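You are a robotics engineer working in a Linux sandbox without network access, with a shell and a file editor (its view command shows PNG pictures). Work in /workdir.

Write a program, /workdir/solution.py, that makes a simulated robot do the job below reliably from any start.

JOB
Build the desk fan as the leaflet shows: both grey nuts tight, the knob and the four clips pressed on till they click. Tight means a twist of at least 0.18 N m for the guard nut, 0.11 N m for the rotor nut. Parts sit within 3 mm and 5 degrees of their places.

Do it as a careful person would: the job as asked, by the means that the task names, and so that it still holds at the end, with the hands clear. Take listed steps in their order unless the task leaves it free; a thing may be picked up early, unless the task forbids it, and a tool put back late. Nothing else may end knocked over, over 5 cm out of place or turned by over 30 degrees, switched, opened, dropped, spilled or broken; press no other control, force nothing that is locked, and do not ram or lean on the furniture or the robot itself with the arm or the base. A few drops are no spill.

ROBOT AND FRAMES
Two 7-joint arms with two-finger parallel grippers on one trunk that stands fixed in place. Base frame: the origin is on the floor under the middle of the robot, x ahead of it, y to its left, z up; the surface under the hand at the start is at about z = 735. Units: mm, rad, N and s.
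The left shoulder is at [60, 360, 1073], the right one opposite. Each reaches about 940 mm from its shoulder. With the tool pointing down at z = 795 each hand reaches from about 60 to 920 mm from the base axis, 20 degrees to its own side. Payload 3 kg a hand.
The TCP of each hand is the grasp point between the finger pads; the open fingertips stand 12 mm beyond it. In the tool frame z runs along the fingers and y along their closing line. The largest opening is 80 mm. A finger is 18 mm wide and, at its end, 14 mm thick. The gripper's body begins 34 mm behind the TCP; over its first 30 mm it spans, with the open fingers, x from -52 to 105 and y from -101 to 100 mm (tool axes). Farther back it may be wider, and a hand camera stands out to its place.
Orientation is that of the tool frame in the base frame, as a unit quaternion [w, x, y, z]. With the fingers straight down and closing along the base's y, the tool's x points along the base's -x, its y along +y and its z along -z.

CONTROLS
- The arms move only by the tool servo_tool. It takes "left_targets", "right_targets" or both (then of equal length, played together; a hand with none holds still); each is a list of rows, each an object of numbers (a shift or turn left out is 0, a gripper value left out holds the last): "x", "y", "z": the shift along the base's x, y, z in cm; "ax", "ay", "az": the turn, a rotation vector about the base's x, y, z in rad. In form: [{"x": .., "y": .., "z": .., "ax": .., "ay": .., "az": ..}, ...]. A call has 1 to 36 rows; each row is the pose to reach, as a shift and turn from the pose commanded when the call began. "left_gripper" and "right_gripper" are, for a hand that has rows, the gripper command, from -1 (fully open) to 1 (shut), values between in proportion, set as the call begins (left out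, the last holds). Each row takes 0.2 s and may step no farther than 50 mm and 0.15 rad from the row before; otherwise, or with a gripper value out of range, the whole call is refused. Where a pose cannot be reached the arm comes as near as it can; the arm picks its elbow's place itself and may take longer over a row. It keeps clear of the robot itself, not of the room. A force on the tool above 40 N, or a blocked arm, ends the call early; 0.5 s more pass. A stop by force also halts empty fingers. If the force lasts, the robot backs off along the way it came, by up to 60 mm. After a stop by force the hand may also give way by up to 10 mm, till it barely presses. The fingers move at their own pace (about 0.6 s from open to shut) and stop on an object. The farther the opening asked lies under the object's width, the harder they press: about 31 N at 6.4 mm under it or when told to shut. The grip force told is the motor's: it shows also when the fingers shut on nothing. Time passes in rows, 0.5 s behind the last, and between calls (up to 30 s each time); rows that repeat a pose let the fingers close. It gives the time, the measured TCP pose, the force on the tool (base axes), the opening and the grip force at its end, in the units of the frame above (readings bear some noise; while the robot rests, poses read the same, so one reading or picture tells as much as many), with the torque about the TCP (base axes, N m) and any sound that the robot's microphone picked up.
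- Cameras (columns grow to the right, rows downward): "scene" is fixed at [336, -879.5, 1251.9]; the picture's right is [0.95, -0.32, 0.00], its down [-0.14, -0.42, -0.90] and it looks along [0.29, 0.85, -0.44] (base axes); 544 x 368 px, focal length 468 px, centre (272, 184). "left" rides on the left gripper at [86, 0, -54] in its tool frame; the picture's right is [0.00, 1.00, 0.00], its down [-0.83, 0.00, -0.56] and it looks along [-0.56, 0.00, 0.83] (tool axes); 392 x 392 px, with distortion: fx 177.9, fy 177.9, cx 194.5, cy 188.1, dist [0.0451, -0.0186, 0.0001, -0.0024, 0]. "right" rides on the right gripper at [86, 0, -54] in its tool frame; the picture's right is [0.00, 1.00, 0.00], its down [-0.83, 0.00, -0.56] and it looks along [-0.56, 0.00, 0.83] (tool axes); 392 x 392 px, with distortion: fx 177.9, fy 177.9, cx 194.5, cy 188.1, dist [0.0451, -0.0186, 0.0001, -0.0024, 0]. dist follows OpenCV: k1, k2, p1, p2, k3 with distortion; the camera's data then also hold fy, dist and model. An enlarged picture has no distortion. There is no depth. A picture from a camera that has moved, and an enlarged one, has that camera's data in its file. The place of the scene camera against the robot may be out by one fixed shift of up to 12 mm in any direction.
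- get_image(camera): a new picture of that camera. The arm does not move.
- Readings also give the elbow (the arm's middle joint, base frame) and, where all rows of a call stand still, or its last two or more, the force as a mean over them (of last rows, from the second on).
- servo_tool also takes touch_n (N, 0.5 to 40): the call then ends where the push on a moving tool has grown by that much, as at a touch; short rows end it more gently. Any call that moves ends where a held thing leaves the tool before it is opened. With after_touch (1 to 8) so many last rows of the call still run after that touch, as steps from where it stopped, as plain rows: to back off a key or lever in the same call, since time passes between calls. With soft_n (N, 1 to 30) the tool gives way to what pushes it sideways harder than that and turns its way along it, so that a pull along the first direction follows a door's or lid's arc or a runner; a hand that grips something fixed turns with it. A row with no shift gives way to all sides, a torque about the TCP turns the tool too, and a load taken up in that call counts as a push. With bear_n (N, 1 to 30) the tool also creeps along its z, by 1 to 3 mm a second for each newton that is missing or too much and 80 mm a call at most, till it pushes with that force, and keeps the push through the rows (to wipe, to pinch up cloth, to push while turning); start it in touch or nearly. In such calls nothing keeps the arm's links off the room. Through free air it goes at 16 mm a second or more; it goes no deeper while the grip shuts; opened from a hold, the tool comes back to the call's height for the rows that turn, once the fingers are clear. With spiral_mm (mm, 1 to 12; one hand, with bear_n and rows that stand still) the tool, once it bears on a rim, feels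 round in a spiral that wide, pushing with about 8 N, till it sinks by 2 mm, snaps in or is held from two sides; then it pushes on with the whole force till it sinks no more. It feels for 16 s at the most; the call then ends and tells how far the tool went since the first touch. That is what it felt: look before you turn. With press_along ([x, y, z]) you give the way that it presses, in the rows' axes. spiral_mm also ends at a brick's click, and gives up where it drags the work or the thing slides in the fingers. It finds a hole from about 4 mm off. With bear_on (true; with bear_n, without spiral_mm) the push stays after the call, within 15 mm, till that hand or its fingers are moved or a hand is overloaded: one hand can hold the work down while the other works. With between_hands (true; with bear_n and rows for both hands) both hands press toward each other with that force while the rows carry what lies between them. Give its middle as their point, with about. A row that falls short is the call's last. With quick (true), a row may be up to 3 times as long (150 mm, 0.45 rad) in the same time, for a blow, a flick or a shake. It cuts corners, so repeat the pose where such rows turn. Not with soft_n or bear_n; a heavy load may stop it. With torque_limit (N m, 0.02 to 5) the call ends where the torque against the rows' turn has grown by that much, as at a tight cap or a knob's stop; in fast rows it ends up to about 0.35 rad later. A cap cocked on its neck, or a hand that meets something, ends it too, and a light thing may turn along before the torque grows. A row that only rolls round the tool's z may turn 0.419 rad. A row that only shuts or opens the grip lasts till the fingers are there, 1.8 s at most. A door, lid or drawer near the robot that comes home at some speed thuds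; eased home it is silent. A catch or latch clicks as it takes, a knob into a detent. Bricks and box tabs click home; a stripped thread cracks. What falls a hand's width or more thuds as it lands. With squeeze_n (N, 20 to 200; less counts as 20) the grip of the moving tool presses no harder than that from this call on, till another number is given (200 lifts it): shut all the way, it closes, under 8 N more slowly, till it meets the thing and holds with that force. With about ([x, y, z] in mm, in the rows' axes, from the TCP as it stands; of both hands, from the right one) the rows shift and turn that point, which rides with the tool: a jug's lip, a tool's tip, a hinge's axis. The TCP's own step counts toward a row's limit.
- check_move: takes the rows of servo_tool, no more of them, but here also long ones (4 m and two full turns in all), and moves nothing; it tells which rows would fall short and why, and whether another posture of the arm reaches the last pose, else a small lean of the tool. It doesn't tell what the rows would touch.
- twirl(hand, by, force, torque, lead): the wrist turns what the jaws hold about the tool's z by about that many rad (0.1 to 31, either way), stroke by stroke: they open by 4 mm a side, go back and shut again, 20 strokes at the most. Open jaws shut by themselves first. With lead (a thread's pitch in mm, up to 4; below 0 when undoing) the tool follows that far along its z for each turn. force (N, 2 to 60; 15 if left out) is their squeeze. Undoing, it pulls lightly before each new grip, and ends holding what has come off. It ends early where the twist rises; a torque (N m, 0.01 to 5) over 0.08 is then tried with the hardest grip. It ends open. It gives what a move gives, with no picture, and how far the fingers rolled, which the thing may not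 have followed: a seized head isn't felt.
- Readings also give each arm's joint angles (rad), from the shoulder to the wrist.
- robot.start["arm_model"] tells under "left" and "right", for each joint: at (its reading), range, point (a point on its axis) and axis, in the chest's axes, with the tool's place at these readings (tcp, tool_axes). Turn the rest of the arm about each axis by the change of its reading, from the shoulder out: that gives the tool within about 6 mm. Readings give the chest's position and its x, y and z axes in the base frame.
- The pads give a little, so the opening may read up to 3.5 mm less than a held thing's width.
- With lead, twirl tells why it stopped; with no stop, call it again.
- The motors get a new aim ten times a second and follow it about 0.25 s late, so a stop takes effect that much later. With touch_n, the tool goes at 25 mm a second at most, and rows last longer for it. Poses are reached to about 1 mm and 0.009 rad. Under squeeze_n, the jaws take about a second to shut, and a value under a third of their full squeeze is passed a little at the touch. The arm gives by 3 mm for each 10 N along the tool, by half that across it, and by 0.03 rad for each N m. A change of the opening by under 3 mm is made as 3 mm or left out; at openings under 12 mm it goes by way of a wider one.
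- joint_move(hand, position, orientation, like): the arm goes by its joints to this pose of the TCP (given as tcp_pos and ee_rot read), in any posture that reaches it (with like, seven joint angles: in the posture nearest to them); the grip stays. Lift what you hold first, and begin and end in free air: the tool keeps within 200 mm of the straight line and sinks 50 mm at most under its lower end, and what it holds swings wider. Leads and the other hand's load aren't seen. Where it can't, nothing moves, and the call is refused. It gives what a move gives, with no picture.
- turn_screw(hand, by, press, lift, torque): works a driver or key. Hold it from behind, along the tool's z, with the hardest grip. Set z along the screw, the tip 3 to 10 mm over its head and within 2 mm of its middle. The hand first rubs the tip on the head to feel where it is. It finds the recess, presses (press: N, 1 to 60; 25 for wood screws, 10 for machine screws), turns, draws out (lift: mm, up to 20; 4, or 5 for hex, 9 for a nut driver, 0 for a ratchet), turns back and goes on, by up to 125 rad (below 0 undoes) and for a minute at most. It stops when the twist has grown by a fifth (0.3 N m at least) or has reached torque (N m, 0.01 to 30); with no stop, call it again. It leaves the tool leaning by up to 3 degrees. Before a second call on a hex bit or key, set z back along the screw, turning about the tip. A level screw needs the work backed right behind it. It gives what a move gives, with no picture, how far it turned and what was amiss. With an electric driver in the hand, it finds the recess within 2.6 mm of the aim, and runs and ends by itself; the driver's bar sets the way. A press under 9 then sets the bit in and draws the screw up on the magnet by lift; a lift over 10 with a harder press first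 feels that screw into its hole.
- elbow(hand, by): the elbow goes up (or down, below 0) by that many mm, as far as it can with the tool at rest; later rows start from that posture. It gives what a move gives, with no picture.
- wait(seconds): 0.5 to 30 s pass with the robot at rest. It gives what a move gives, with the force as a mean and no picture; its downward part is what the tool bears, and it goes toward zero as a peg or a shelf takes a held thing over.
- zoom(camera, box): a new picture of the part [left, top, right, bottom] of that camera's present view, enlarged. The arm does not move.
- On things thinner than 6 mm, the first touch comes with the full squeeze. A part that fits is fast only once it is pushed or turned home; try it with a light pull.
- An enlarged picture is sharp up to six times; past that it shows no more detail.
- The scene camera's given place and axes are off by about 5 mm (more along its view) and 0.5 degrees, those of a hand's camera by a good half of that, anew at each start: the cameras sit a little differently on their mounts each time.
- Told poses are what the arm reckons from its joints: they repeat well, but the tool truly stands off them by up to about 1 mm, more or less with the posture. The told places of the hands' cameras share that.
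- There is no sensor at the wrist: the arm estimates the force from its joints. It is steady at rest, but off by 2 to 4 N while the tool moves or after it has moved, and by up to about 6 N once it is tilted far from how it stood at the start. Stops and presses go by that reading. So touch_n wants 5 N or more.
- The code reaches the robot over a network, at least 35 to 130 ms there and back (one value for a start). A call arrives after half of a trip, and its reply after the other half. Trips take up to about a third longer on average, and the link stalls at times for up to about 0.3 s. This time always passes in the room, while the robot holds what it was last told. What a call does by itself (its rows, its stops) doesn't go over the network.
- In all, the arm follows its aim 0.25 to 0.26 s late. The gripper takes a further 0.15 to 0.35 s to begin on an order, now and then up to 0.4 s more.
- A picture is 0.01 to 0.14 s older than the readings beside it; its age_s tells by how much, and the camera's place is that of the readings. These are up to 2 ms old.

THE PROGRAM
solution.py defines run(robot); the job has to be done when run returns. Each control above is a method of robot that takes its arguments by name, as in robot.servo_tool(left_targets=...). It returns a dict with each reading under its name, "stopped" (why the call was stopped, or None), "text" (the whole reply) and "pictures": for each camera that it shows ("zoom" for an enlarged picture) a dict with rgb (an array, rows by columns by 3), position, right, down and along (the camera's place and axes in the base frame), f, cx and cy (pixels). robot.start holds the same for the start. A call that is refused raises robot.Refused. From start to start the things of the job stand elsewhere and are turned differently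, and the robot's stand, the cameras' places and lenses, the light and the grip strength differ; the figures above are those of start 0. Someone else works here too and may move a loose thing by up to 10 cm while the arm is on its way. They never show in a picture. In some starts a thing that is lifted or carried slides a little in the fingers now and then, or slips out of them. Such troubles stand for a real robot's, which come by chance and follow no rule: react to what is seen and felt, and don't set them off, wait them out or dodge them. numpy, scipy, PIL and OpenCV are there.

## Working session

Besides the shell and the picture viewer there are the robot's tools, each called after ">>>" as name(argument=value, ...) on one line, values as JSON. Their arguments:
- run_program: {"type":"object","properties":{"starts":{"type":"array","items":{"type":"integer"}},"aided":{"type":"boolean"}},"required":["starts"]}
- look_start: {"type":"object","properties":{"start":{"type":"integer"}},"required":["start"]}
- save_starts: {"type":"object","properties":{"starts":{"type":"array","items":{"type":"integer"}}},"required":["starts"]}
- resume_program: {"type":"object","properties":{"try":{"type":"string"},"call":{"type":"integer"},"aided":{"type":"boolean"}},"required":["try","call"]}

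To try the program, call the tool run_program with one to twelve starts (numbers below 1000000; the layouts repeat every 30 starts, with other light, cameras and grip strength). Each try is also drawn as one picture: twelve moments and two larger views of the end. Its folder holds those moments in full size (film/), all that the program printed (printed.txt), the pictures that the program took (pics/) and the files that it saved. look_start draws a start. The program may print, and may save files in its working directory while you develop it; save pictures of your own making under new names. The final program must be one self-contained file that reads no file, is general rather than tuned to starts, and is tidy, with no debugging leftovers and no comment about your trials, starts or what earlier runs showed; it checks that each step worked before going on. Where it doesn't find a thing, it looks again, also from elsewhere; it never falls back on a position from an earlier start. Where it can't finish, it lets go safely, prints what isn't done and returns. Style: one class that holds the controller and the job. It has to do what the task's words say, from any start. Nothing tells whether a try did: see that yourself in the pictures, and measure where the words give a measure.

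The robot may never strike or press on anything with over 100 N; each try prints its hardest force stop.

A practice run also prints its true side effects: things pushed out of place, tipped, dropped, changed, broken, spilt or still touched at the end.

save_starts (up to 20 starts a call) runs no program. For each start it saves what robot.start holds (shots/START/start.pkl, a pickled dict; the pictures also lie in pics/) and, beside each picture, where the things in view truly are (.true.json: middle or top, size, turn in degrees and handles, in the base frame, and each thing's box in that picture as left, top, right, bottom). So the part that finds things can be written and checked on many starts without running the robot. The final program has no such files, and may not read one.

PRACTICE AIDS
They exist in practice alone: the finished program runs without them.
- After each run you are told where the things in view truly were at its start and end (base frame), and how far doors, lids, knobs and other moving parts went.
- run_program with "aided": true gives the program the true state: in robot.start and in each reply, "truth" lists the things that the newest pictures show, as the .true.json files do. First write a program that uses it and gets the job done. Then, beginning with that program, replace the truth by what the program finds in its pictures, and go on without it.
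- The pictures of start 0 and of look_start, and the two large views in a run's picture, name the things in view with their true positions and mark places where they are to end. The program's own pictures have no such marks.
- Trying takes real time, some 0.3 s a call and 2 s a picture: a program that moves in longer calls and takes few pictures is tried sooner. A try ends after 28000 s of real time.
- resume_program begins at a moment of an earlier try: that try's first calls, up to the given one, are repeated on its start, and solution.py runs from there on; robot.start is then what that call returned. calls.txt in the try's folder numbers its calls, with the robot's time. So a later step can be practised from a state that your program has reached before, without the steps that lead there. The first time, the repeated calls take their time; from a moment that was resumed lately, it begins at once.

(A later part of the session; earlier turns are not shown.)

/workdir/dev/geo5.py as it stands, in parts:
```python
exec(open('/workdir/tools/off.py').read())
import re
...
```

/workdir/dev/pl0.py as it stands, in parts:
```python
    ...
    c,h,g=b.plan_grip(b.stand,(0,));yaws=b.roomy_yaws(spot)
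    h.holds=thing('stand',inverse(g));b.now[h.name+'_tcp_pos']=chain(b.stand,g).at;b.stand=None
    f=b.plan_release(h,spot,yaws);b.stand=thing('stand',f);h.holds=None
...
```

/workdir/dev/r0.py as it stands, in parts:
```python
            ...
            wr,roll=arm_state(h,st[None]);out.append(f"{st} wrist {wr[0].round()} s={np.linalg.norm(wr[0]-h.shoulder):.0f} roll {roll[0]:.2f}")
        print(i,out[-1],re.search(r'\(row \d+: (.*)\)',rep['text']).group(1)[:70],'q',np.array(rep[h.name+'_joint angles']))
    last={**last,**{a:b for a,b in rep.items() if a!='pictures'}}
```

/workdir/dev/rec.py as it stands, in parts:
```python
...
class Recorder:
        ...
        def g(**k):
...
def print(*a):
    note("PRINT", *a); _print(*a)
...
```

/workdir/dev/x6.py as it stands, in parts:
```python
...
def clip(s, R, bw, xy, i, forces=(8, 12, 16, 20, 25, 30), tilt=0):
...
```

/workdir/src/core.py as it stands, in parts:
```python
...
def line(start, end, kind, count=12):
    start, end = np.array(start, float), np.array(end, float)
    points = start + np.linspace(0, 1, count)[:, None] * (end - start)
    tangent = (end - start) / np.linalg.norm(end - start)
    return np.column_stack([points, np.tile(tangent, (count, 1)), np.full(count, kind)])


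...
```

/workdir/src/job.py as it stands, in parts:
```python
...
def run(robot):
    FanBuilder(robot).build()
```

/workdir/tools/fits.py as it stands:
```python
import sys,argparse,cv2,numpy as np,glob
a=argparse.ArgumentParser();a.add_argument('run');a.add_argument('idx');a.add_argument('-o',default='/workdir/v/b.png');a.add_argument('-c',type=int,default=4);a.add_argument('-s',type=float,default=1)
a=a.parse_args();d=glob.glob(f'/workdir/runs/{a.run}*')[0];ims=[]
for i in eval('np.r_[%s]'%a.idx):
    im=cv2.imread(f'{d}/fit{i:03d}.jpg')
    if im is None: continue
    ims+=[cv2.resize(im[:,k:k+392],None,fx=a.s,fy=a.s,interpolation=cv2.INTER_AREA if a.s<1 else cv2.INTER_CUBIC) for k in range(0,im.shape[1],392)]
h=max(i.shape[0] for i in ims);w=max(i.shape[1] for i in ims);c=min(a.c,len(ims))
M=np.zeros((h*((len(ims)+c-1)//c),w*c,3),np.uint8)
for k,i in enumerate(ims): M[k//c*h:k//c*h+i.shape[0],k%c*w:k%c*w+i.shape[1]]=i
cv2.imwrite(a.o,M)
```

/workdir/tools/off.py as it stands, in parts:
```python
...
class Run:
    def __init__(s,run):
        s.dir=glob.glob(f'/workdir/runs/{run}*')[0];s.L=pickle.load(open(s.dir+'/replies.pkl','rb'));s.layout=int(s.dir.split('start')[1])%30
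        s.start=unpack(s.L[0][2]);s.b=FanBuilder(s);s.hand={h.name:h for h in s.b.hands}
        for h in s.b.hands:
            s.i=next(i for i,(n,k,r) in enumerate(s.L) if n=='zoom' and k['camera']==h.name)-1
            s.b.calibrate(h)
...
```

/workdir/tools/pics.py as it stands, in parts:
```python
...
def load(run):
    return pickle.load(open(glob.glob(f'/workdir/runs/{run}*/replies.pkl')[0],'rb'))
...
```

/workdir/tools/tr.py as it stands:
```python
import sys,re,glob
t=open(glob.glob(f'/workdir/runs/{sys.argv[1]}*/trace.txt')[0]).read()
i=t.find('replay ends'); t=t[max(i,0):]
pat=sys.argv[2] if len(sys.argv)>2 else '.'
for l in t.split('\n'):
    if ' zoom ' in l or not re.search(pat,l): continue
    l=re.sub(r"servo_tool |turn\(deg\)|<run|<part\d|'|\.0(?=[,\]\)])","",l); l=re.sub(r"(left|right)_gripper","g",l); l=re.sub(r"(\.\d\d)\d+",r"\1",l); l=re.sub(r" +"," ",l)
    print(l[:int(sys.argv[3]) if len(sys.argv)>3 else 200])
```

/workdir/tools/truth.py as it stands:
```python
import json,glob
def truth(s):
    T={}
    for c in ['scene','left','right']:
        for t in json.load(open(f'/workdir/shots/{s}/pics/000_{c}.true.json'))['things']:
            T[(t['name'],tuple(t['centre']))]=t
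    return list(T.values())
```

>>> run_program(starts=[10,21,25,4,7,18,23,1,16,9], aided=true)

```text
start 10: the program ran to its end; ended at 871 s after 538 calls; force stops 0; side effects: none; picture: runs/033_start10/film.png
truly, at the start (base frame, mm): fan stand middle [638.0, -86.0, 826.0], turned -87.0 degrees; bowl guard middle [374.0, -23.0, 760.0], turned -178.0 degrees; shaft spacer middle [622.0, 133.0, 739.0], turned 119.0 degrees; fan rotor middle [822.0, 148.0, 746.0], turned 1.0 degrees; domed guard middle [564.0, -305.0, 758.0], turned -90.0 degrees; speed knob middle [797.0, -117.0, 743.0], turned 109.0 degrees; guard nut middle [698.0, 31.0, 741.0], turned -56.0 degrees; rotor nut middle [588.0, -186.0, 743.0], turned 110.0 degrees; guard clip middle [696.0, -284.0, 744.0], turned -178.0 degrees; guard clip middle [704.0, -177.0, 744.0], turned -18.0 degrees; guard clip middle [690.0, -394.0, 744.0], turned -131.0 degrees; guard clip middle [656.0, -178.0, 744.0], turned 106.0 degrees; folded teal t-shirt middle [508.0, 470.0, 766.0], turned -89.0 degrees; folded grey t-shirt middle [500.0, 462.0, 745.0], turned -91.0 degrees; suitcase wheel middle [550.0, -499.0, 741.0], turned -90.0 degrees; suitcase wheel middle [636.0, -499.0, 741.0], turned -90.0 degrees
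truly, at the end (base frame, mm): fan stand middle [469.0, 128.0, 826.0], turned -105.0 degrees; bowl guard middle [493.0, 123.0, 885.0], turned 165.0 degrees; shaft spacer middle [493.0, 122.0, 880.0], turned -176.0 degrees; fan rotor middle [496.0, 119.0, 896.0], turned -3.0 degrees; domed guard middle [493.0, 123.0, 917.0], turned -105.0 degrees; speed knob middle [418.0, 142.0, 763.0], turned 93.0 degrees; guard nut middle [493.0, 122.0, 870.0], turned -70.0 degrees; rotor nut middle [493.0, 122.0, 916.0], turned -164.0 degrees; guard clip middle [578.0, 172.0, 908.0], turned 31.0 degrees; guard clip middle [407.0, 73.0, 908.0], turned -55.0 degrees; guard clip middle [413.0, 256.0, 744.0], turned -20.0 degrees; guard clip middle [542.0, 37.0, 908.0], turned -145.0 degrees; folded teal t-shirt middle [508.0, 470.0, 766.0], turned -89.0 degrees; folded grey t-shirt middle [500.0, 462.0, 745.0], turned -91.0 degrees; brush tray middle [307.0, 465.0, 744.0], turned -90.0 degrees
Setback at 144 s: the bowl sits badly in the fingers.
Setback at 860 s: a pose was out of reach.
While putting a part down: a pose was out of reach.
Setback at 863 s: a pose was out of reach.
Setback at 866 s: a pose was out of reach.
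Setback at 869 s: a pose was out of reach.
While clearing the hands: a pose was out of reach.
Not done: clip 4.

start 21: the program ran to its end; ended at 889 s after 591 calls; force stops 0; side effects: none; picture: runs/033_start21/film.png
truly, at the start (base frame, mm): fan stand middle [616.0, -62.0, 826.0], turned -99.0 degrees; bowl guard middle [391.0, 80.0, 760.0], turned -22.0 degrees; shaft spacer middle [762.0, -57.0, 739.0], turned -141.0 degrees; fan rotor middle [780.0, 171.0, 746.0], turned -144.0 degrees; domed guard middle [497.0, -339.0, 758.0], turned 103.0 degrees; speed knob middle [772.0, 21.0, 743.0], turned 128.0 degrees; guard nut middle [757.0, -125.0, 741.0], turned 41.0 degrees; rotor nut middle [722.0, -306.0, 743.0], turned -44.0 degrees; guard clip middle [775.0, -255.0, 744.0], turned -40.0 degrees; guard clip middle [534.0, -198.0, 744.0], turned 97.0 degrees; guard clip middle [725.0, -223.0, 744.0], turned -160.0 degrees; guard clip middle [661.0, -307.0, 744.0], turned -136.0 degrees; suitcase wheel middle [550.0, -499.0, 741.0], turned -90.0 degrees; suitcase wheel middle [636.0, -499.0, 741.0], turned -90.0 degrees; suitcase wheel middle [550.0, -585.0, 741.0], turned -90.0 degrees; suitcase wheel middle [636.0, -585.0, 741.0], turned -90.0 degrees
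truly, at the end (base frame, mm): fan stand middle [365.0, -93.0, 826.0], turned -140.0 degrees; bowl guard middle [381.0, -112.0, 885.0], turned -50.0 degrees; shaft spacer middle [381.0, -111.0, 880.0], turned -147.0 degrees; fan rotor middle [377.0, -111.0, 896.0], turned -147.0 degrees; domed guard middle [381.0, -112.0, 917.0], turned 130.0 degrees; speed knob middle [331.0, -52.0, 763.0], turned 98.0 degrees; guard nut middle [382.0, -112.0, 870.0], turned 2.0 degrees; rotor nut middle [382.0, -112.0, 916.0], turned -37.0 degrees; guard clip middle [480.0, -120.0, 908.0], turned 131.0 degrees; guard clip middle [390.0, -13.0, 908.0], turned 169.0 degrees; guard clip middle [373.0, -211.0, 908.0], turned -140.0 degrees; guard clip middle [283.0, -103.0, 908.0], turned -141.0 degrees; folded teal t-shirt middle [508.0, 470.0, 766.0], turned -89.0 degrees; folded grey t-shirt middle [500.0, 462.0, 745.0], turned -91.0 degrees; brush tray middle [307.0, 465.0, 744.0], turned -90.0 degrees; suitcase wheel middle [550.0, -499.0, 741.0], turned -90.0 degrees
Setback at 111 s: the bowl slipped out of the fingers.
Setback at 618 s: the dome slipped out of the fingers.
Setback at 804 s: no room to put the clip in its place.
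The fan is built.

start 25: the program ran to its end; ended at 860 s after 533 calls; force stops 0; side effects: none; picture: runs/033_start25/film.png
truly, at the start (base frame, mm): fan stand middle [714.0, -23.0, 826.0], turned -89.0 degrees; bowl guard middle [689.0, 222.0, 760.0], turned 67.0 degrees; shaft spacer middle [655.0, -263.0, 739.0], turned -64.0 degrees; fan rotor middle [939.0, 249.0, 746.0], turned 78.0 degrees; domed guard middle [482.0, -205.0, 758.0], turned -158.0 degrees; speed knob middle [519.0, -23.0, 743.0], turned 64.0 degrees; guard nut middle [800.0, -132.0, 741.0], turned -104.0 degrees; rotor nut middle [786.0, -214.0, 743.0], turned -171.0 degrees; guard clip middle [727.0, -276.0, 744.0], turned 6.0 degrees; guard clip middle [741.0, -216.0, 744.0], turned -38.0 degrees; guard clip middle [797.0, 62.0, 744.0], turned 85.0 degrees; guard clip middle [731.0, 77.0, 744.0], turned -19.0 degrees; suitcase wheel middle [600.0, -399.0, 741.0], turned -90.0 degrees; suitcase wheel middle [686.0, -399.0, 741.0], turned -90.0 degrees; suitcase wheel middle [600.0, -485.0, 741.0], turned -90.0 degrees; suitcase wheel middle [686.0, -485.0, 741.0], turned -90.0 degrees
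truly, at the end (base frame, mm): fan stand middle [370.0, 67.0, 826.0], turned -85.0 degrees; bowl guard middle [395.0, 70.0, 885.0], turned 94.0 degrees; shaft spacer middle [394.0, 70.0, 880.0], turned -27.0 degrees; fan rotor middle [398.0, 72.0, 896.0], turned 76.0 degrees; domed guard middle [394.0, 70.0, 917.0], turned -176.0 degrees; speed knob middle [317.0, 63.0, 763.0], turned 47.0 degrees; guard nut middle [395.0, 69.0, 870.0], turned -125.0 degrees; rotor nut middle [395.0, 69.0, 916.0], turned -178.0 degrees; guard clip middle [330.0, -5.0, 908.0], turned -1.0 degrees; guard clip middle [470.0, 5.0, 908.0], turned 11.0 degrees; guard clip middle [320.0, 135.0, 908.0], turned -176.0 degrees; guard clip middle [460.0, 145.0, 908.0], turned -15.0 degrees; folded teal t-shirt middle [558.0, 570.0, 766.0], turned -89.0 degrees; brush tray middle [357.0, 565.0, 744.0], turned -90.0 degrees; folded grey t-shirt middle [550.0, 562.0, 745.0], turned -91.0 degrees; suitcase wheel middle [600.0, -399.0, 741.0], turned -90.0 degrees
The fan is built.

start 4: the program ran to its end; ended at 937 s after 589 calls; force stops 0; side effects: none; picture: runs/033_start4/film.png
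truly, at the start (base frame, mm): fan stand middle [590.0, -73.0, 826.0], turned -98.0 degrees; bowl guard middle [618.0, 162.0, 760.0], turned -76.0 degrees; shaft spacer middle [785.0, 36.0, 739.0], turned 110.0 degrees; fan rotor middle [874.0, 218.0, 746.0], turned 45.0 degrees; domed guard middle [507.0, -276.0, 758.0], turned 152.0 degrees; speed knob middle [720.0, -5.0, 743.0], turned -129.0 degrees; guard nut middle [673.0, -287.0, 741.0], turned -68.0 degrees; rotor nut middle [735.0, -140.0, 743.0], turned -139.0 degrees; guard clip middle [807.0, -297.0, 744.0], turned -23.0 degrees; guard clip middle [745.0, -261.0, 744.0], turned 94.0 degrees; guard clip middle [658.0, -208.0, 744.0], turned -152.0 degrees; guard clip middle [783.0, -73.0, 744.0], turned -129.0 degrees; suitcase wheel middle [550.0, -449.0, 741.0], turned -90.0 degrees; suitcase wheel middle [636.0, -449.0, 741.0], turned -90.0 degrees; suitcase wheel middle [550.0, -535.0, 741.0], turned -90.0 degrees; suitcase wheel middle [636.0, -535.0, 741.0], turned -90.0 degrees
truly, at the end (base frame, mm): fan stand middle [399.0, 9.0, 826.0], turned -118.0 degrees; bowl guard middle [421.0, -3.0, 885.0], turned -28.0 degrees; shaft spacer middle [420.0, -2.0, 880.0], turned 110.0 degrees; fan rotor middle [424.0, -1.0, 896.0], turned 60.0 degrees; domed guard middle [420.0, -2.0, 917.0], turned 152.0 degrees; speed knob middle [352.0, 34.0, 763.0], turned 169.0 degrees; guard nut middle [421.0, -2.0, 870.0], turned -107.0 degrees; rotor nut middle [421.0, -2.0, 916.0], turned -145.0 degrees; guard clip middle [515.0, 26.0, 908.0], turned 174.0 degrees; guard clip middle [449.0, -98.0, 908.0], turned 77.0 degrees; guard clip middle [326.0, -32.0, 908.0], turned -146.0 degrees; guard clip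 middle [392.0, 92.0, 908.0], turned -169.0 degrees; folded teal t-shirt middle [508.0, 520.0, 766.0], turned -89.0 degrees; folded grey t-shirt middle [500.0, 512.0, 745.0], turned -91.0 degrees; suitcase wheel middle [550.0, -449.0, 741.0], turned -90.0 degrees; brush tray middle [307.0, 515.0, 744.0], turned -90.0 degrees
Setback at 284 s: the part slipped out of the fingers.
Setback at 451 s: a pose was out of reach.
Setback at 809 s: the clip has slid in the fingers.
The fan is built.

start 7: the program ran to its end; ended at 850 s after 538 calls; force stops 0; side effects: none; picture: runs/033_start7/film.png
truly, at the start (base frame, mm): fan stand middle [630.0, -4.0, 826.0], turned -96.0 degrees; bowl guard middle [542.0, 200.0, 760.0], turned 33.0 degrees; shaft spacer middle [713.0, 147.0, 739.0], turned -123.0 degrees; fan rotor middle [773.0, 312.0, 746.0], turned 81.0 degrees; domed guard middle [520.0, -262.0, 758.0], turned 0.0 degrees; speed knob middle [566.0, -115.0, 743.0], turned 54.0 degrees; guard nut middle [715.0, -185.0, 741.0], turned -104.0 degrees; rotor nut middle [673.0, -305.0, 743.0], turned 52.0 degrees; guard clip middle [703.0, -360.0, 744.0], turned -21.0 degrees; guard clip middle [895.0, -259.0, 744.0], turned 89.0 degrees; guard clip middle [682.0, -114.0, 744.0], turned 139.0 degrees; guard clip middle [696.0, -255.0, 744.0], turned -123.0 degrees; suitcase wheel middle [550.0, -399.0, 741.0], turned -90.0 degrees; suitcase wheel middle [636.0, -399.0, 741.0], turned -90.0 degrees; suitcase wheel middle [550.0, -485.0, 741.0], turned -90.0 degrees; suitcase wheel middle [636.0, -485.0, 741.0], turned -90.0 degrees
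truly, at the end (base frame, mm): fan stand middle [402.0, 14.0, 826.0], turned -129.0 degrees; bowl guard middle [422.0, -2.0, 885.0], turned 51.0 degrees; shaft spacer middle [421.0, -2.0, 880.0], turned -128.0 degrees; fan rotor middle [425.0, -3.0, 896.0], turned 26.0 degrees; domed guard middle [422.0, -2.0, 917.0], turned 51.0 degrees; speed knob middle [361.0, 47.0, 763.0], turned 71.0 degrees; guard nut middle [422.0, -2.0, 870.0], turned -107.0 degrees; rotor nut middle [422.0, -2.0, 916.0], turned 65.0 degrees; guard clip middle [431.0, -101.0, 908.0], turned 82.0 degrees; guard clip middle [895.0, -259.0, 744.0], turned 89.0 degrees; guard clip middle [520.0, 7.0, 908.0], turned -103.0 degrees; guard clip middle [323.0, -12.0, 908.0], turned -118.0 degrees; folded teal t-shirt middle [508.0, 570.0, 766.0], turned -89.0 degrees; suitcase wheel middle [550.0, -399.0, 741.0], turned -90.0 degrees; suitcase wheel middle [550.0, -485.0, 741.0], turned -90.0 degrees; folded grey t-shirt middle [500.0, 562.0, 745.0], turned -91.0 degrees
Setback at 376 s: the rotor sits badly in the fingers.
Setback at 759 s: no way to grip the clip.
Setback at 788 s: no way to grip the clip.
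Setback at 815 s: no way to grip the clip.
Setback at 841 s: no way to grip the clip.
Not done: clip 4.

start 18: the program ran to its end; ended at 865 s after 543 calls; force stops 0; side effects: none; picture: runs/033_start18/film.png
truly, at the start (base frame, mm): fan stand middle [516.0, 15.0, 826.0], turned -103.0 degrees; bowl guard middle [508.0, 237.0, 760.0], turned 56.0 degrees; shaft spacer middle [770.0, -26.0, 739.0], turned -22.0 degrees; fan rotor middle [777.0, 315.0, 746.0], turned -6.0 degrees; domed guard middle [615.0, -203.0, 758.0], turned -9.0 degrees; speed knob middle [802.0, 71.0, 743.0], turned -180.0 degrees; guard nut middle [780.0, 154.0, 741.0], turned -81.0 degrees; rotor nut middle [813.0, -249.0, 743.0], turned -56.0 degrees; guard clip middle [771.0, -75.0, 744.0], turned -175.0 degrees; guard clip middle [847.0, -51.0, 744.0], turned -81.0 degrees; guard clip middle [744.0, 20.0, 744.0], turned -47.0 degrees; guard clip middle [748.0, -188.0, 744.0], turned -159.0 degrees; suitcase wheel middle [600.0, -349.0, 741.0], turned -90.0 degrees; folded teal t-shirt middle [558.0, 620.0, 766.0], turned -89.0 degrees; suitcase wheel middle [686.0, -349.0, 741.0], turned -90.0 degrees; folded grey t-shirt middle [550.0, 612.0, 745.0], turned -91.0 degrees
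truly, at the end (base frame, mm): fan stand middle [399.0, 11.0, 826.0], turned -119.0 degrees; bowl guard middle [421.0, -1.0, 885.0], turned 62.0 degrees; shaft spacer middle [421.0, -1.0, 880.0], turned -23.0 degrees; fan rotor middle [424.0, -3.0, 896.0], turned 16.0 degrees; domed guard middle [421.0, 0.0, 917.0], turned -28.0 degrees; speed knob middle [353.0, 36.0, 763.0], turned 130.0 degrees; guard nut middle [421.0, -1.0, 870.0], turned -111.0 degrees; rotor nut middle [421.0, -1.0, 916.0], turned -55.0 degrees; guard clip middle [623.0, -77.0, 743.0], turned -99.0 degrees; guard clip middle [847.0, -51.0, 744.0], turned -81.0 degrees; guard clip middle [744.0, 20.0, 744.0], turned -47.0 degrees; guard clip middle [326.0, -30.0, 908.0], turned 121.0 degrees; suitcase wheel middle [600.0, -435.0, 741.0], turned -90.0 degrees; suitcase wheel middle [600.0, -349.0, 741.0], turned -90.0 degrees; folded teal t-shirt middle [558.0, 620.0, 766.0], turned -89.0 degrees; brush tray middle [357.0, 615.0, 744.0], turned -90.0 degrees
Setback at 73 s: the knob isn't where it was.
Setback at 683 s: the clip has slid in the fingers.
While putting a part down: stopped in row 6 (right hand): the arm was blocked (forearm on something outside); the commanded pose is now the measured one.
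Setback at 723 s: the clip isn't where it was.
Setback at 790 s: the clip isn't where it was.
Setback at 857 s: the clip isn't where it was.
Not done: clip 2, clip 3, clip 4.

start 23: the program ran to its end; ended at 888 s after 576 calls; force stops 0; side effects: none; picture: runs/033_start23/film.png
truly, at the start (base frame, mm): fan stand middle [622.0, -15.0, 826.0], turned -82.0 degrees; bowl guard middle [488.0, 196.0, 760.0], turned 14.0 degrees; shaft spacer middle [755.0, 150.0, 739.0], turned -77.0 degrees; fan rotor middle [743.0, 265.0, 746.0], turned -107.0 degrees; domed guard middle [518.0, -223.0, 758.0], turned 95.0 degrees; speed knob middle [625.0, 97.0, 743.0], turned -80.0 degrees; guard nut middle [766.0, 34.0, 741.0], turned -88.0 degrees; rotor nut middle [657.0, -187.0, 743.0], turned 74.0 degrees; guard clip middle [765.0, -88.0, 744.0], turned 109.0 degrees; guard clip middle [685.0, -243.0, 744.0], turned 105.0 degrees; guard clip middle [481.0, -39.0, 744.0], turned -58.0 degrees; guard clip middle [741.0, -18.0, 744.0], turned 96.0 degrees; suitcase wheel middle [550.0, -399.0, 741.0], turned -90.0 degrees; suitcase wheel middle [636.0, -399.0, 741.0], turned -90.0 degrees; suitcase wheel middle [550.0, -485.0, 741.0], turned -90.0 degrees; folded teal t-shirt middle [508.0, 570.0, 766.0], turned -89.0 degrees
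truly, at the end (base frame, mm): fan stand middle [359.0, 22.0, 826.0], turned 11.0 degrees; bowl guard middle [355.0, 46.0, 885.0], turned -79.0 degrees; shaft spacer middle [354.0, 47.0, 880.0], turned -84.0 degrees; fan rotor middle [350.0, 45.0, 896.0], turned -119.0 degrees; domed guard middle [354.0, 47.0, 917.0], turned 101.0 degrees; speed knob middle [369.0, -30.0, 763.0], turned -171.0 degrees; guard nut middle [355.0, 47.0, 870.0], turned -149.0 degrees; rotor nut middle [355.0, 47.0, 916.0], turned 69.0 degrees; guard clip middle [274.0, 102.0, 908.0], turned 98.0 degrees; guard clip middle [437.0, -10.0, 908.0], turned -110.0 degrees; guard clip middle [299.0, -35.0, 908.0], turned -137.0 degrees; guard clip middle [411.0, 128.0, 908.0], turned -169.0 degrees; folded teal t-shirt middle [508.0, 570.0, 766.0], turned -89.0 degrees; suitcase wheel middle [550.0, -399.0, 741.0], turned -90.0 degrees; suitcase wheel middle [550.0, -485.0, 741.0], turned -90.0 degrees; folded grey t-shirt middle [500.0, 562.0, 745.0], turned -91.0 degrees
Setback at 123 s: the bowl slipped out of the fingers.
Setback at 590 s: the dome slipped out of the fingers.
Setback at 623 s: the dome isn't where it was.
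The fan is built.

start 1: the program ran to its end; ended at 820 s after 510 calls; force stops 4, the hardest at 47 N; side effects: none; picture: runs/033_start1/film.png
truly, at the start (base frame, mm): fan stand middle [605.0, -2.0, 826.0], turned -178.0 degrees; bowl guard middle [576.0, 218.0, 760.0], turned 34.0 degrees; shaft spacer middle [727.0, 157.0, 739.0], turned 163.0 degrees; fan rotor middle [828.0, 241.0, 746.0], turned 177.0 degrees; domed guard middle [569.0, -242.0, 758.0], turned -105.0 degrees; speed knob middle [746.0, -9.0, 743.0], turned 75.0 degrees; guard nut middle [736.0, -78.0, 741.0], turned 91.0 degrees; rotor nut middle [704.0, -226.0, 743.0], turned -5.0 degrees; guard clip middle [488.0, 0.0, 744.0], turned -179.0 degrees; guard clip middle [797.0, -73.0, 744.0], turned -111.0 degrees; guard clip middle [700.0, -291.0, 744.0], turned 63.0 degrees; guard clip middle [789.0, -323.0, 744.0], turned 110.0 degrees; suitcase wheel middle [550.0, -399.0, 741.0], turned -90.0 degrees; suitcase wheel middle [636.0, -399.0, 741.0], turned -90.0 degrees; folded teal t-shirt middle [508.0, 570.0, 766.0], turned -89.0 degrees; folded grey t-shirt middle [500.0, 562.0, 745.0], turned -91.0 degrees
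truly, at the end (base frame, mm): fan stand middle [337.0, -39.0, 826.0], turned -119.0 degrees; bowl guard middle [358.0, -52.0, 885.0], turned 60.0 degrees; shaft spacer middle [359.0, -51.0, 880.0], turned 155.0 degrees; fan rotor middle [355.0, -50.0, 896.0], turned -161.0 degrees; domed guard middle [358.0, -52.0, 917.0], turned -120.0 degrees; speed knob middle [290.0, -13.0, 763.0], turned 101.0 degrees; guard nut middle [358.0, -52.0, 870.0], turned 74.0 degrees; rotor nut middle [358.0, -52.0, 916.0], turned -12.0 degrees; guard clip middle [488.0, 0.0, 744.0], turned -179.0 degrees; guard clip middle [454.0, -26.0, 908.0], turned 73.0 degrees; guard clip middle [263.0, -78.0, 908.0], turned 84.0 degrees; guard clip middle [384.0, -147.0, 908.0], turned 46.0 degrees; folded teal t-shirt middle [508.0, 570.0, 766.0], turned -89.0 degrees; suitcase wheel middle [550.0, -399.0, 741.0], turned -90.0 degrees; suitcase wheel middle [550.0, -485.0, 741.0], turned -90.0 degrees; folded grey t-shirt middle [500.0, 562.0, 745.0], turned -91.0 degrees
Setback at 701 s: stopped in row 5 (left hand): the force on the tool passed its limit at 40 N (the readings are from after the stop); the commanded pose is now the measured one.
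Setback at 738 s: stopped in row 5 (left hand): the force on the tool passed its limit at 40 N (the readings are from after the stop); the commanded pose is now the measured one.
Setback at 774 s: stopped in row 5 (left hand): the force on the tool passed its limit at 47 N (the readings are from after the stop); the commanded pose is now the measured one.
Setback at 810 s: stopped in row 5 (left hand): the force on the tool passed its limit at 40 N (the readings are from after the stop); the commanded pose is now the measured one.
Not done: clip 4.

start 16: the program ran to its end; ended at 162 s after 120 calls; force stops 0; side effects: none; picture: runs/033_start16/film.png
truly, at the start (base frame, mm): fan stand middle [623.0, 133.0, 826.0], turned -106.0 degrees; bowl guard middle [588.0, 355.0, 760.0], turned 166.0 degrees; shaft spacer middle [765.0, 37.0, 739.0], turned 24.0 degrees; fan rotor middle [848.0, 385.0, 746.0], turned -169.0 degrees; domed guard middle [544.0, -70.0, 758.0], turned 8.0 degrees; speed knob middle [488.0, 155.0, 743.0], turned -173.0 degrees; guard nut middle [722.0, -75.0, 741.0], turned -86.0 degrees; rotor nut middle [710.0, -156.0, 743.0], turned 102.0 degrees; guard clip middle [882.0, -237.0, 744.0], turned -154.0 degrees; guard clip middle [778.0, 192.0, 744.0], turned 65.0 degrees; guard clip middle [775.0, 142.0, 744.0], turned -91.0 degrees; guard clip middle [770.0, -147.0, 744.0], turned 56.0 degrees; suitcase wheel middle [636.0, -299.0, 741.0], turned -90.0 degrees; suitcase wheel middle [550.0, -299.0, 741.0], turned -90.0 degrees; castor leg middle [744.0, -309.0, 741.0], turned -94.0 degrees; suitcase wheel middle [636.0, -385.0, 741.0], turned -90.0 degrees
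truly, at the end (base frame, mm): fan stand middle [623.0, 133.0, 826.0], turned -106.0 degrees; bowl guard middle [588.0, 355.0, 760.0], turned 166.0 degrees; shaft spacer middle [765.0, 37.0, 739.0], turned 24.0 degrees; fan rotor middle [848.0, 385.0, 746.0], turned -169.0 degrees; domed guard middle [544.0, -70.0, 758.0], turned 8.0 degrees; speed knob middle [488.0, 155.0, 743.0], turned -173.0 degrees; guard nut middle [722.0, -75.0, 741.0], turned -86.0 degrees; rotor nut middle [710.0, -156.0, 743.0], turned 102.0 degrees; guard clip middle [882.0, -237.0, 744.0], turned -154.0 degrees; guard clip middle [778.0, 192.0, 744.0], turned 65.0 degrees; guard clip middle [775.0, 142.0, 744.0], turned -91.0 degrees; guard clip middle [770.0, -147.0, 744.0], turned 56.0 degrees; suitcase wheel middle [550.0, -385.0, 741.0], turned -90.0 degrees; castor rail middle [508.0, -575.0, 756.0], turned -90.0 degrees; suitcase wheel middle [550.0, -299.0, 741.0], turned -90.0 degrees; suitcase wheel middle [636.0, -385.0, 741.0], turned -90.0 degrees
Setback at 44 s: the stand isn't where it was.
Setback at 80 s: the stand isn't where it was.
Setback at 117 s: the stand isn't where it was.
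Setback at 153 s: the stand isn't where it was.
Not done: placing the stand, knob, bowl, guard nut, finding the pegs, spacer, rotor, rotor nut, finding the pegs, dome, clip 1, clip 2, clip 3, clip 4.

start 9: the program ran to its end; ended at 841 s after 532 calls; force stops 0; side effects: none; picture: runs/033_start9/film.png
truly, at the start (base frame, mm): fan stand middle [630.0, 95.0, 826.0], turned -90.0 degrees; bowl guard middle [439.0, 238.0, 760.0], turned -7.0 degrees; shaft spacer middle [714.0, 184.0, 739.0], turned 5.0 degrees; fan rotor middle [656.0, 402.0, 746.0], turned -147.0 degrees; domed guard middle [586.0, -118.0, 758.0], turned 93.0 degrees; speed knob middle [754.0, 92.0, 743.0], turned -154.0 degrees; guard nut middle [738.0, -18.0, 741.0], turned 83.0 degrees; rotor nut middle [746.0, -183.0, 743.0], turned 29.0 degrees; guard clip middle [521.0, 48.0, 744.0], turned 112.0 degrees; guard clip middle [660.0, 206.0, 744.0], turned 146.0 degrees; guard clip middle [706.0, -258.0, 744.0], turned 57.0 degrees; guard clip middle [776.0, 146.0, 744.0], turned 24.0 degrees; folded teal t-shirt middle [508.0, 670.0, 766.0], turned -89.0 degrees; folded grey t-shirt middle [500.0, 662.0, 745.0], turned -91.0 degrees; brush tray middle [307.0, 665.0, 744.0], turned -90.0 degrees
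truly, at the end (base frame, mm): fan stand middle [338.0, -7.0, 826.0], turned -132.0 degrees; bowl guard middle [355.0, -24.0, 885.0], turned -42.0 degrees; shaft spacer middle [356.0, -24.0, 880.0], turned 8.0 degrees; fan rotor middle [352.0, -23.0, 896.0], turned -146.0 degrees; domed guard middle [355.0, -24.0, 917.0], turned 138.0 degrees; speed knob middle [298.0, 28.0, 763.0], turned 141.0 degrees; guard nut middle [356.0, -24.0, 870.0], turned 51.0 degrees; rotor nut middle [356.0, -24.0, 916.0], turned 31.0 degrees; guard clip middle [351.0, 75.0, 908.0], turned 82.0 degrees; guard clip middle [360.0, -123.0, 908.0], turned 172.0 degrees; guard clip middle [256.0, -29.0, 908.0], turned -120.0 degrees; guard clip middle [454.0, -19.0, 908.0], turned -29.0 degrees; suitcase wheel middle [550.0, -385.0, 741.0], turned -90.0 degrees; castor rail middle [508.0, -575.0, 756.0], turned -90.0 degrees; suitcase wheel middle [550.0, -299.0, 741.0], turned -90.0 degrees; suitcase wheel middle [636.0, -385.0, 741.0], turned -90.0 degrees
Setback at 671 s: the clip has slid in the fingers.
Setback at 762 s: the clip has slid in the fingers.
The fan is built.
```

```bash
cd /workdir; cat > tools/around.py <<'EOF'
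"""lines before the n-th setback of a run: around.py RUN n [before] [after] [regex] [width]"""
import sys,re,subprocess
a=sys.argv+[None]*5
L=subprocess.run(['python','/workdir/tools/tr.py',a[1],'.',a[6] or '200'],capture_output=True,text=True).stdout.split('\n')
L=[l for l in L if l.startswith('PRINT') or re.search(a[5] or '.',l)]
I=[i for i,l in enumerate(L) if l.startswith('PRINT Setback')]
for n in a[2].split(','):
    i=I[int(n)];print('\n'.join(L[max(0,i-int(a[3] or 8)):i+1+int(a[4] or 0)]));print('--')
EOF
echo S10; python tools/around.py 033_start10 0 5 0; python tools/around.py 033_start10 1 5 3 . 330; echo S16; python tools/around.py 033_start16 0 5; echo S1; python tools/around.py 033_start1/ 0 8 2 2>/dev/null; ls -d runs/033_start1*
```

```text
S10
c112 t=141.5 l n=4 {touch_n: 8} lower_onto<lower_onto<put_on | [493, 207.2, 904] F [-0.1, 1.2, -0.2] M [0.05, 0.11, 0.03] w 2.0 28.7 | 
c113 t=142.5 l n=2 lower_onto<lower_onto<put_on | [492.8, 207.3, 903.8] F [-0.3, 1.1, 0.5] M [0.1, 0.11, 0.07] w 2.0 29.3 | 
c114 t=144.5 l n=7 {touch_n: 7} lower_onto<lower_onto<put_on | [491.9, 207.3, 898.1] F [1.8, 2.4, 2.9] M [-0.2, 0.12, 0.13] w 2.0 28.6 | 
 TRUE bowl guard [493 124 890] yaw 169 tilt 3 rel [ -0.47 -83.13 9.76]
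 fit025 see_held<see_held bowl at [493.07 124.18 860.57] moved [ 0.54 -0.17 0.51] [ 0. -0.25 0.11] support 0.33
PRINT Setback at 144 s: the bowl sits badly in the fingers.
--
 TRUE guard clip [ 690 -394 769] yaw -131 tilt 0 rel [-0.97 -0.11 7.2 ]
 fit127 see_held<see_held clip at [ 687.81 -394.32 760.26] moved [-1.39 -0.36 -0. ] [-0.47 0.79 0. ] support 0.78
 HELD clip [ 1.29 -0.36 16.1 ] model [-0.09 0. 16.1 ] tilt 0.9
c528 t=856.4 r n=18 bring_near<put_on<fit | [563.6, -62.9, 934.4] F [-0.2, 1.3, -0.3] M [-0.07, -0.08, 0.01] w 15.0 29.2 | 
c529 t=860.0 r n=19 travel<measure_post<put_on | [413.2, 254.9, 983.1] F [-0.5, 0.1, -0.6] M [0.01, -0.13, 0.11] w 15.0 29.0 | right hand out of reach, approached as far as the arm can: row 15 (row 15: the arm would meet the other arm; short by 4.0 mm and 0.01 rad)
PRINT Setback at 860 s: a pose was out of reach.
c530 t=860.8 r n=4 lift<let_go<<module> | [413.1, 255, 984.5] F [-0.9, -1.2, 0] M [0.1, -0.2, 0.01] w 15.0 29.3 | right hand out of reach, approached as far as the arm can: row 1 (row 1: the arm would meet the other arm; short by 9.0 mm and 0.0 rad)
PRINT While putting a part down: a pose was out of reach.
c531 t=862.6 r n=4 {g: 0.22} let_go<<module><_run_code | [413.1, 255.1, 984.6] F [-0.6, -1.1, 0.3] M [0.11, -0.22, 0.02] w 30.9 0.0 | heard: thud
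--
S16
SURVEY [(stand, 600, 140), (bowl, 587, 355), (dome, 545, -70), (rotor, 850, 382), (guard nut, 722, -75), (knob, 490, 155), (spacer, 765, 37), (rotor nut, 710, -155), (clip, 775, 142), (clip, 777, 192)
==== STEP site_stand t 30.5
c34 t=39.1 r n=13 travel<park<travel | [419.5, -430.3, 1040.1] F [1.3, 1.8, -0.4] M [-0.32, 0.21, 0] w 80.0 0.0 | 
c35 t=43.9 l n=18 {g: 0.37} travel<find<grip | [576.1, 57.5, 980.6] F [0.6, 0.6, 0.3] M [-0.09, 0.19, 0.01] w 24.8 0.2 | 
 fit002 measure<find stand at [599.07 140.81 735.27] moved [ 0.07 -0.19 0.27] [-0. 0. 1.43] support 0.18
PRINT Setback at 44 s: the stand isnt where it was.
--
S1
runs/033_start1
runs/033_start10
runs/033_start16
runs/033_start18
```

```bash
cd /workdir && sed -i "s#glob.glob(f'/workdir/runs/{sys.argv\[1\]}\*/trace.txt')\[0\]#sorted(glob.glob(f'/workdir/runs/{sys.argv[1]}*/trace.txt'),key=len)[0]#" tools/tr.py && sed -i "s#glob.glob(f'/workdir/runs/{a.run}\*')\[0\]#sorted(glob.glob(f'/workdir/runs/{a.run}*'),key=len)[0]#" tools/fits.py && sed -i "s#glob.glob(f'/workdir/runs/{run}\*')\[0\]#sorted(glob.glob(f'/workdir/runs/{run}*'),key=len)[0]#" tools/off.py; echo S1; python tools/around.py 033_start1 0 5 2; echo S18;  python tools/around.py 033_start18 0 3 1 . 260; python tools/around.py 033_start18 1 7 9 . 220;  python tools/fits.py 033_start16 2 -c 3 -s 1 -o v/a.png
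```

```text
S1
c427 t=692.1 r n=21 travel<park<travel | [427.2, -349.1, 1024] F [-0.7, 0.5, -2.1] M [-0.07, -0.17, 0.06] w 0.0 22.4 | 
c428 t=693.9 r n=6 travel<park<travel | [419.4, -430.2, 1041.1] F [0.6, 2.1, -2] M [-0.24, -0.01, -0.06] w 0.0 22.6 | 
c429 t=699.5 l n=23 {g: 0.17} travel<find<grip | [488.5, 3.5, 852] F [-1.8, -1.9, 1] M [0.27, -0.3, 0.11] w 32.5 0.1 | 
 fit109 measure<find clip at [488.09 0.74 733.53] moved [-1.41 -0.76 -1.47] [-0. 0. -0.] support 0.97
c431 t=701.2 l n=7 travel<find<grip | [490.5, 1.8, 835.8] F [-0.4, 2.3, 7.1] M [-0.26, 0.1, 0.12] w 32.5 0.0 | STOP stopped in row 5 (left hand): the force on the tool passed its limit at 40 N (the re
PRINT Setback at 701 s: stopped in row 5 (left hand): the force on the tool passed its limit at 40 N (the readings are from after the stop); the commanded pose is now the measured one.
c432 t=702.9 l n=4 {g: -0.21} let_go<<module><_run_code | [490.5, 1.6, 835.7] F [0.8, 1.8, 6.1] M [-0.21, 0.17, 0.11] w 48.6 0.1 | stops so far: 1, the hardest at 40 N
c433 t=704.3 l n=4 lift<let_go<<module> | [490.7, 2, 874.7] F [0.1, 1.4, 1.8] M [-0.08, -0.05, -0.02] w 48.6 0.1 | stops so far: 1, the hardest at 40 N
--
S18
c59 t=72.9 l n=6 travel<find<grip | [800.7, 71.7, 788.8] F [0.6, -0.6, 1] M [0.18, 0.12, 0.16] w 45.0 0.0 | 
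 TRUE speed knob [803 -6 743] yaw -180 tilt 0
 fit009 measure<find knob at [802.09 70.35 734.9 ] moved [ 0.08 -0.71 -0.1 ] [ 0. -0. 0.] support 0.35
PRINT Setback at 73 s: the knob isnt where it was.
c61 t=74.9 l n=4 {g: -0.52} let_go<<module><_run_code | [800.7, 71.7, 788.9] F [0.6, -0.6, 1] M [0.19, 0.11, 0.16] w 61.0 0.1 | 
--
 TRUE guard clip [744 20 744] yaw -47 tilt 0
 fit096 measure_post<put_on clip at [449.01 -95.82 899. ] moved [-0.46 0.16 0. ] [-0. -0. -0.] support 0.65
 fit097 measure_post<put_on clip at [449. -95.84 899. ] moved [-0.01 -0.02 0. ] [-0. -0. 0.] support 1.00
c411 t=682.9 r n=7 travel<put_on<fit | [448.7, -96, 950.8] F [0.3, 0.9, 1.8] M [0.01, -0.03, 0.06] w 14.8 29.3 | 
 TRUE guard clip [449 -96 943] yaw 145 tilt 0 rel [ 0.07 -0.23 7.8 ]
 fit098 see_held<see_held clip at [448.8 -96.33 934.27] moved [ 0.05 -0.46 -0. ] [3.1 0.57 0. ] support 0.74
 HELD clip [ 0.31 0.08 16.9 ] model [-0.15 0. 16.9 ] tilt 3.2
PRINT Setback at 683 s: the clip has slid in the fingers.
c413 t=684.4 r n=4 lift<let_go<<module> | [448.6, -96.1, 980.9] F [1.5, -0.4, 1.4] M [0.1, 0.15, 0.12] w 14.8 28.3 | 
c414 t=687.1 r n=10 travel<set_down<let_go | [594.9, -75.3, 769.7] F [0.7, 0.2, 3] M [0.02, 0.14, 0] w 14.8 29.4 | 
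c415 t=688.9 r n=8 {touch_n: 7} set_down<let_go<<module> | [601.7, -74.1, 764.8] F [0, 1.1, 0.4] M [-0.15, 0.01, 0.07] w 14.8 28.9 | STOP stopped in row 6 (right hand): the arm was blocked (forearm on something outside);
PRINT While putting a part down: stopped in row 6 (right hand): the arm was blocked (forearm on something outside); the commanded pose is now the measured one.
c416 t=690.8 r n=4 {g: 0.22} let_go<<module><_run_code | [600.1, -74.2, 764.5] F [0.7, 0, 0.7] M [0.03, 0.07, 0.06] w 30.8 0.0 | the right forearm leant on something, up to 11 N hardest press of base, trunk or arm so far
c417 t=692.2 r n=4 lift<let_go<<module> | [600.3, -74.1, 804.1] F [-0.7, 0.6, 0.6] M [0.07, -0.17, -0.04] w 30.8 0.0 | hardest press of base, trunk or arm so far: 45 N stops so far: 1
c418 t=697.0 r n=21 travel<park<travel | [419.9, -430.1, 1040.3] F [0.7, 0.9, 1.4] M [-0.04, 0.03, -0.01] w 30.8 0.1 | hardest press of base, trunk or arm so far: 45 N stops so far: 1
c419 t=699.9 l n=9 {g: -1.0} travel<survey_views<survey | [399.4, 200.3, 1059.6] F [0.4, 1.8, 0.4] M [-0.23, 0.07, 0.11] w 80.0 0.0 | hardest press of base, trunk or arm so far: 45 N stops so far: 1
 TRUE guard clip [623 -77 743] yaw -99 tilt 90
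--
```

View /workdir/v/a.png

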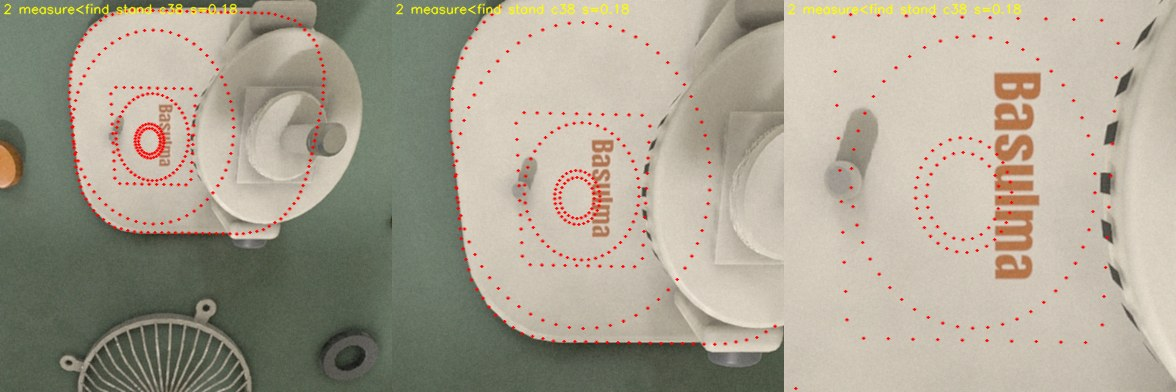

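```bash
cd /workdir && cat > dev/el0.py <<'EOF'
exec(open('/workdir/tools/off.py').read())
import matplotlib;matplotlib.use('Agg');import matplotlib.pyplot as plt
runs=sys.argv[1:];fig,ax=plt.subplots(len(runs),2,figsize=(14,2*len(runs)))
for a,run in zip(ax,runs):
    L=pickle.load(open(f'/workdir/runs/{run}/replies.pkl','rb'))
    for x,h in zip(a,('left','right')):
        D=np.array([[r['t'],*r[h+'_elbow'],*r[h+'_tcp_pos'],*r[h+'_joint angles']] for n,k,r in L if h+'_elbow' in r])
        x.plot(D[:,0],D[:,3]-1073,label='elbow z');x.plot(D[:,0],np.abs(D[:,2])-360,label='elbow out');x.plot(D[:,0],D[:,7]*100,label='q1');x.set_title(run+h,fontsize=8);x.grid()
ax[0,0].legend(fontsize=7);plt.tight_layout();plt.savefig('/workdir/v/a.png',dpi=90)
EOF
python dev/el0.py 033_start18 033_start1 033_start4 033_start25 2>&1 | tail -3; python -c "
import pickle
s=pickle.load(open('/workdir/shots/0/start.pkl','rb'));m=s['arm_model']['right']
print(type(m), m.keys() if isinstance(m,dict) else '');print(m)"
```

```text
    import matplotlib;matplotlib.use('Agg');import matplotlib.pyplot as plt
    ^^^^^^^^^^^^^^^^^
ModuleNotFoundError: No module named 'matplotlib'
<class 'dict'> dict_keys(['at', 'range', 'point', 'axis', 'slides', 'tcp', 'tool_axes'])
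{'at': [-0.01239, -0.25307, 0.01222, 2.3534, 0.00349, 1.04144, -0.00209], 'range': [[-2.86234, 2.86234], [-1.72788, 1.72788], [-2.86234, 2.86234], [0.10472, 3.03687], [-2.86234, 2.86234], [-0.57596, 3.12414], [-3.64774, 2.07694]], 'point': [[60.0, -360.0, 0.0], [60.0, -360.0, 0.0], [-19.1, -359.0, 305.9], [60.8, -359.0, 326.6], [433.9, -359.6, 203.8], [433.9, -359.6, 203.8], [521.8, -359.8, 96.8]], 'axis': [[0.0, 0.0, 1.0], [0.0124, 0.9999, 0.0], [-0.2503, 0.0031, 0.9682], [0.0005, 1.0, -0.0031], [0.863, -0.002, -0.5052], [0.0023, 1.0, 0.0], [-0.0003, 0.0, -1.0]], 'slides': [False, False, False, False, False, False, False], 'tcp': [521.8, -359.8, -3.2], 'tool_axes': [[-1.0, 0.0002, 0.0003], [0.0002, 1.0, 0.0], [-0.0003, 0.0, -1.0]]}
```

```bash
cd /workdir && cat > tools/plot.py <<'EOF'
import numpy as np,cv2
COL=[(255,80,0),(0,0,230),(0,150,0),(0,160,220),(160,0,160)]
def plot(series,title,ylim,size=(700,190)):
    w,h=size;im=np.full((h,w,3),255,np.uint8);x0=min(s[0].min() for s in series);x1=max(s[0].max() for s in series)
    Y=lambda y:(h-(y-ylim[0])/(ylim[1]-ylim[0])*h)
    for y in np.linspace(*ylim,5): cv2.line(im,(0,int(Y(y))),(w,int(Y(y))),(210,)*3);cv2.putText(im,'%g'%y,(0,int(np.clip(Y(y),10,h-2))),0,.35,(0,0,0))
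    for k,(x,y) in enumerate(series): cv2.polylines(im,[np.column_stack([(x-x0)/(x1-x0)*w,Y(y)]).astype(np.int32)],False,COL[k],1,cv2.LINE_AA)
    cv2.putText(im,title+' %g..%g'%(x0,x1),(40,12),0,.4,(0,0,0));cv2.rectangle(im,(0,0),(w-1,h-1),(0,0,0));return im
EOF
cat > dev/el0.py <<'EOF'
exec(open('/workdir/tools/off.py').read())
from plot import plot
rows=[]
for run in sys.argv[1:]:
    L=pickle.load(open(f'/workdir/runs/{run}/replies.pkl','rb'));row=[]
    for h in ('left','right'):
        D=np.array([[r['t'],*r[h+'_elbow'],*r[h+'_tcp_pos'],*r[h+'_joint angles']] for n,k,r in L if h+'_elbow' in r])
        row.append(plot([(D[:,0],D[:,3]-1073),(D[:,0],np.abs(D[:,2])-360),(D[:,0],D[:,7]*100)],run+h+' blue elbow z, red out, green q1',(-400,400)))
    rows.append(np.hstack(row))
cv2.imwrite('/workdir/v/a.png',np.vstack(rows))
EOF
python dev/el0.py 033_start18 033_start1 033_start4 033_start25
```

```text
(no output)
```

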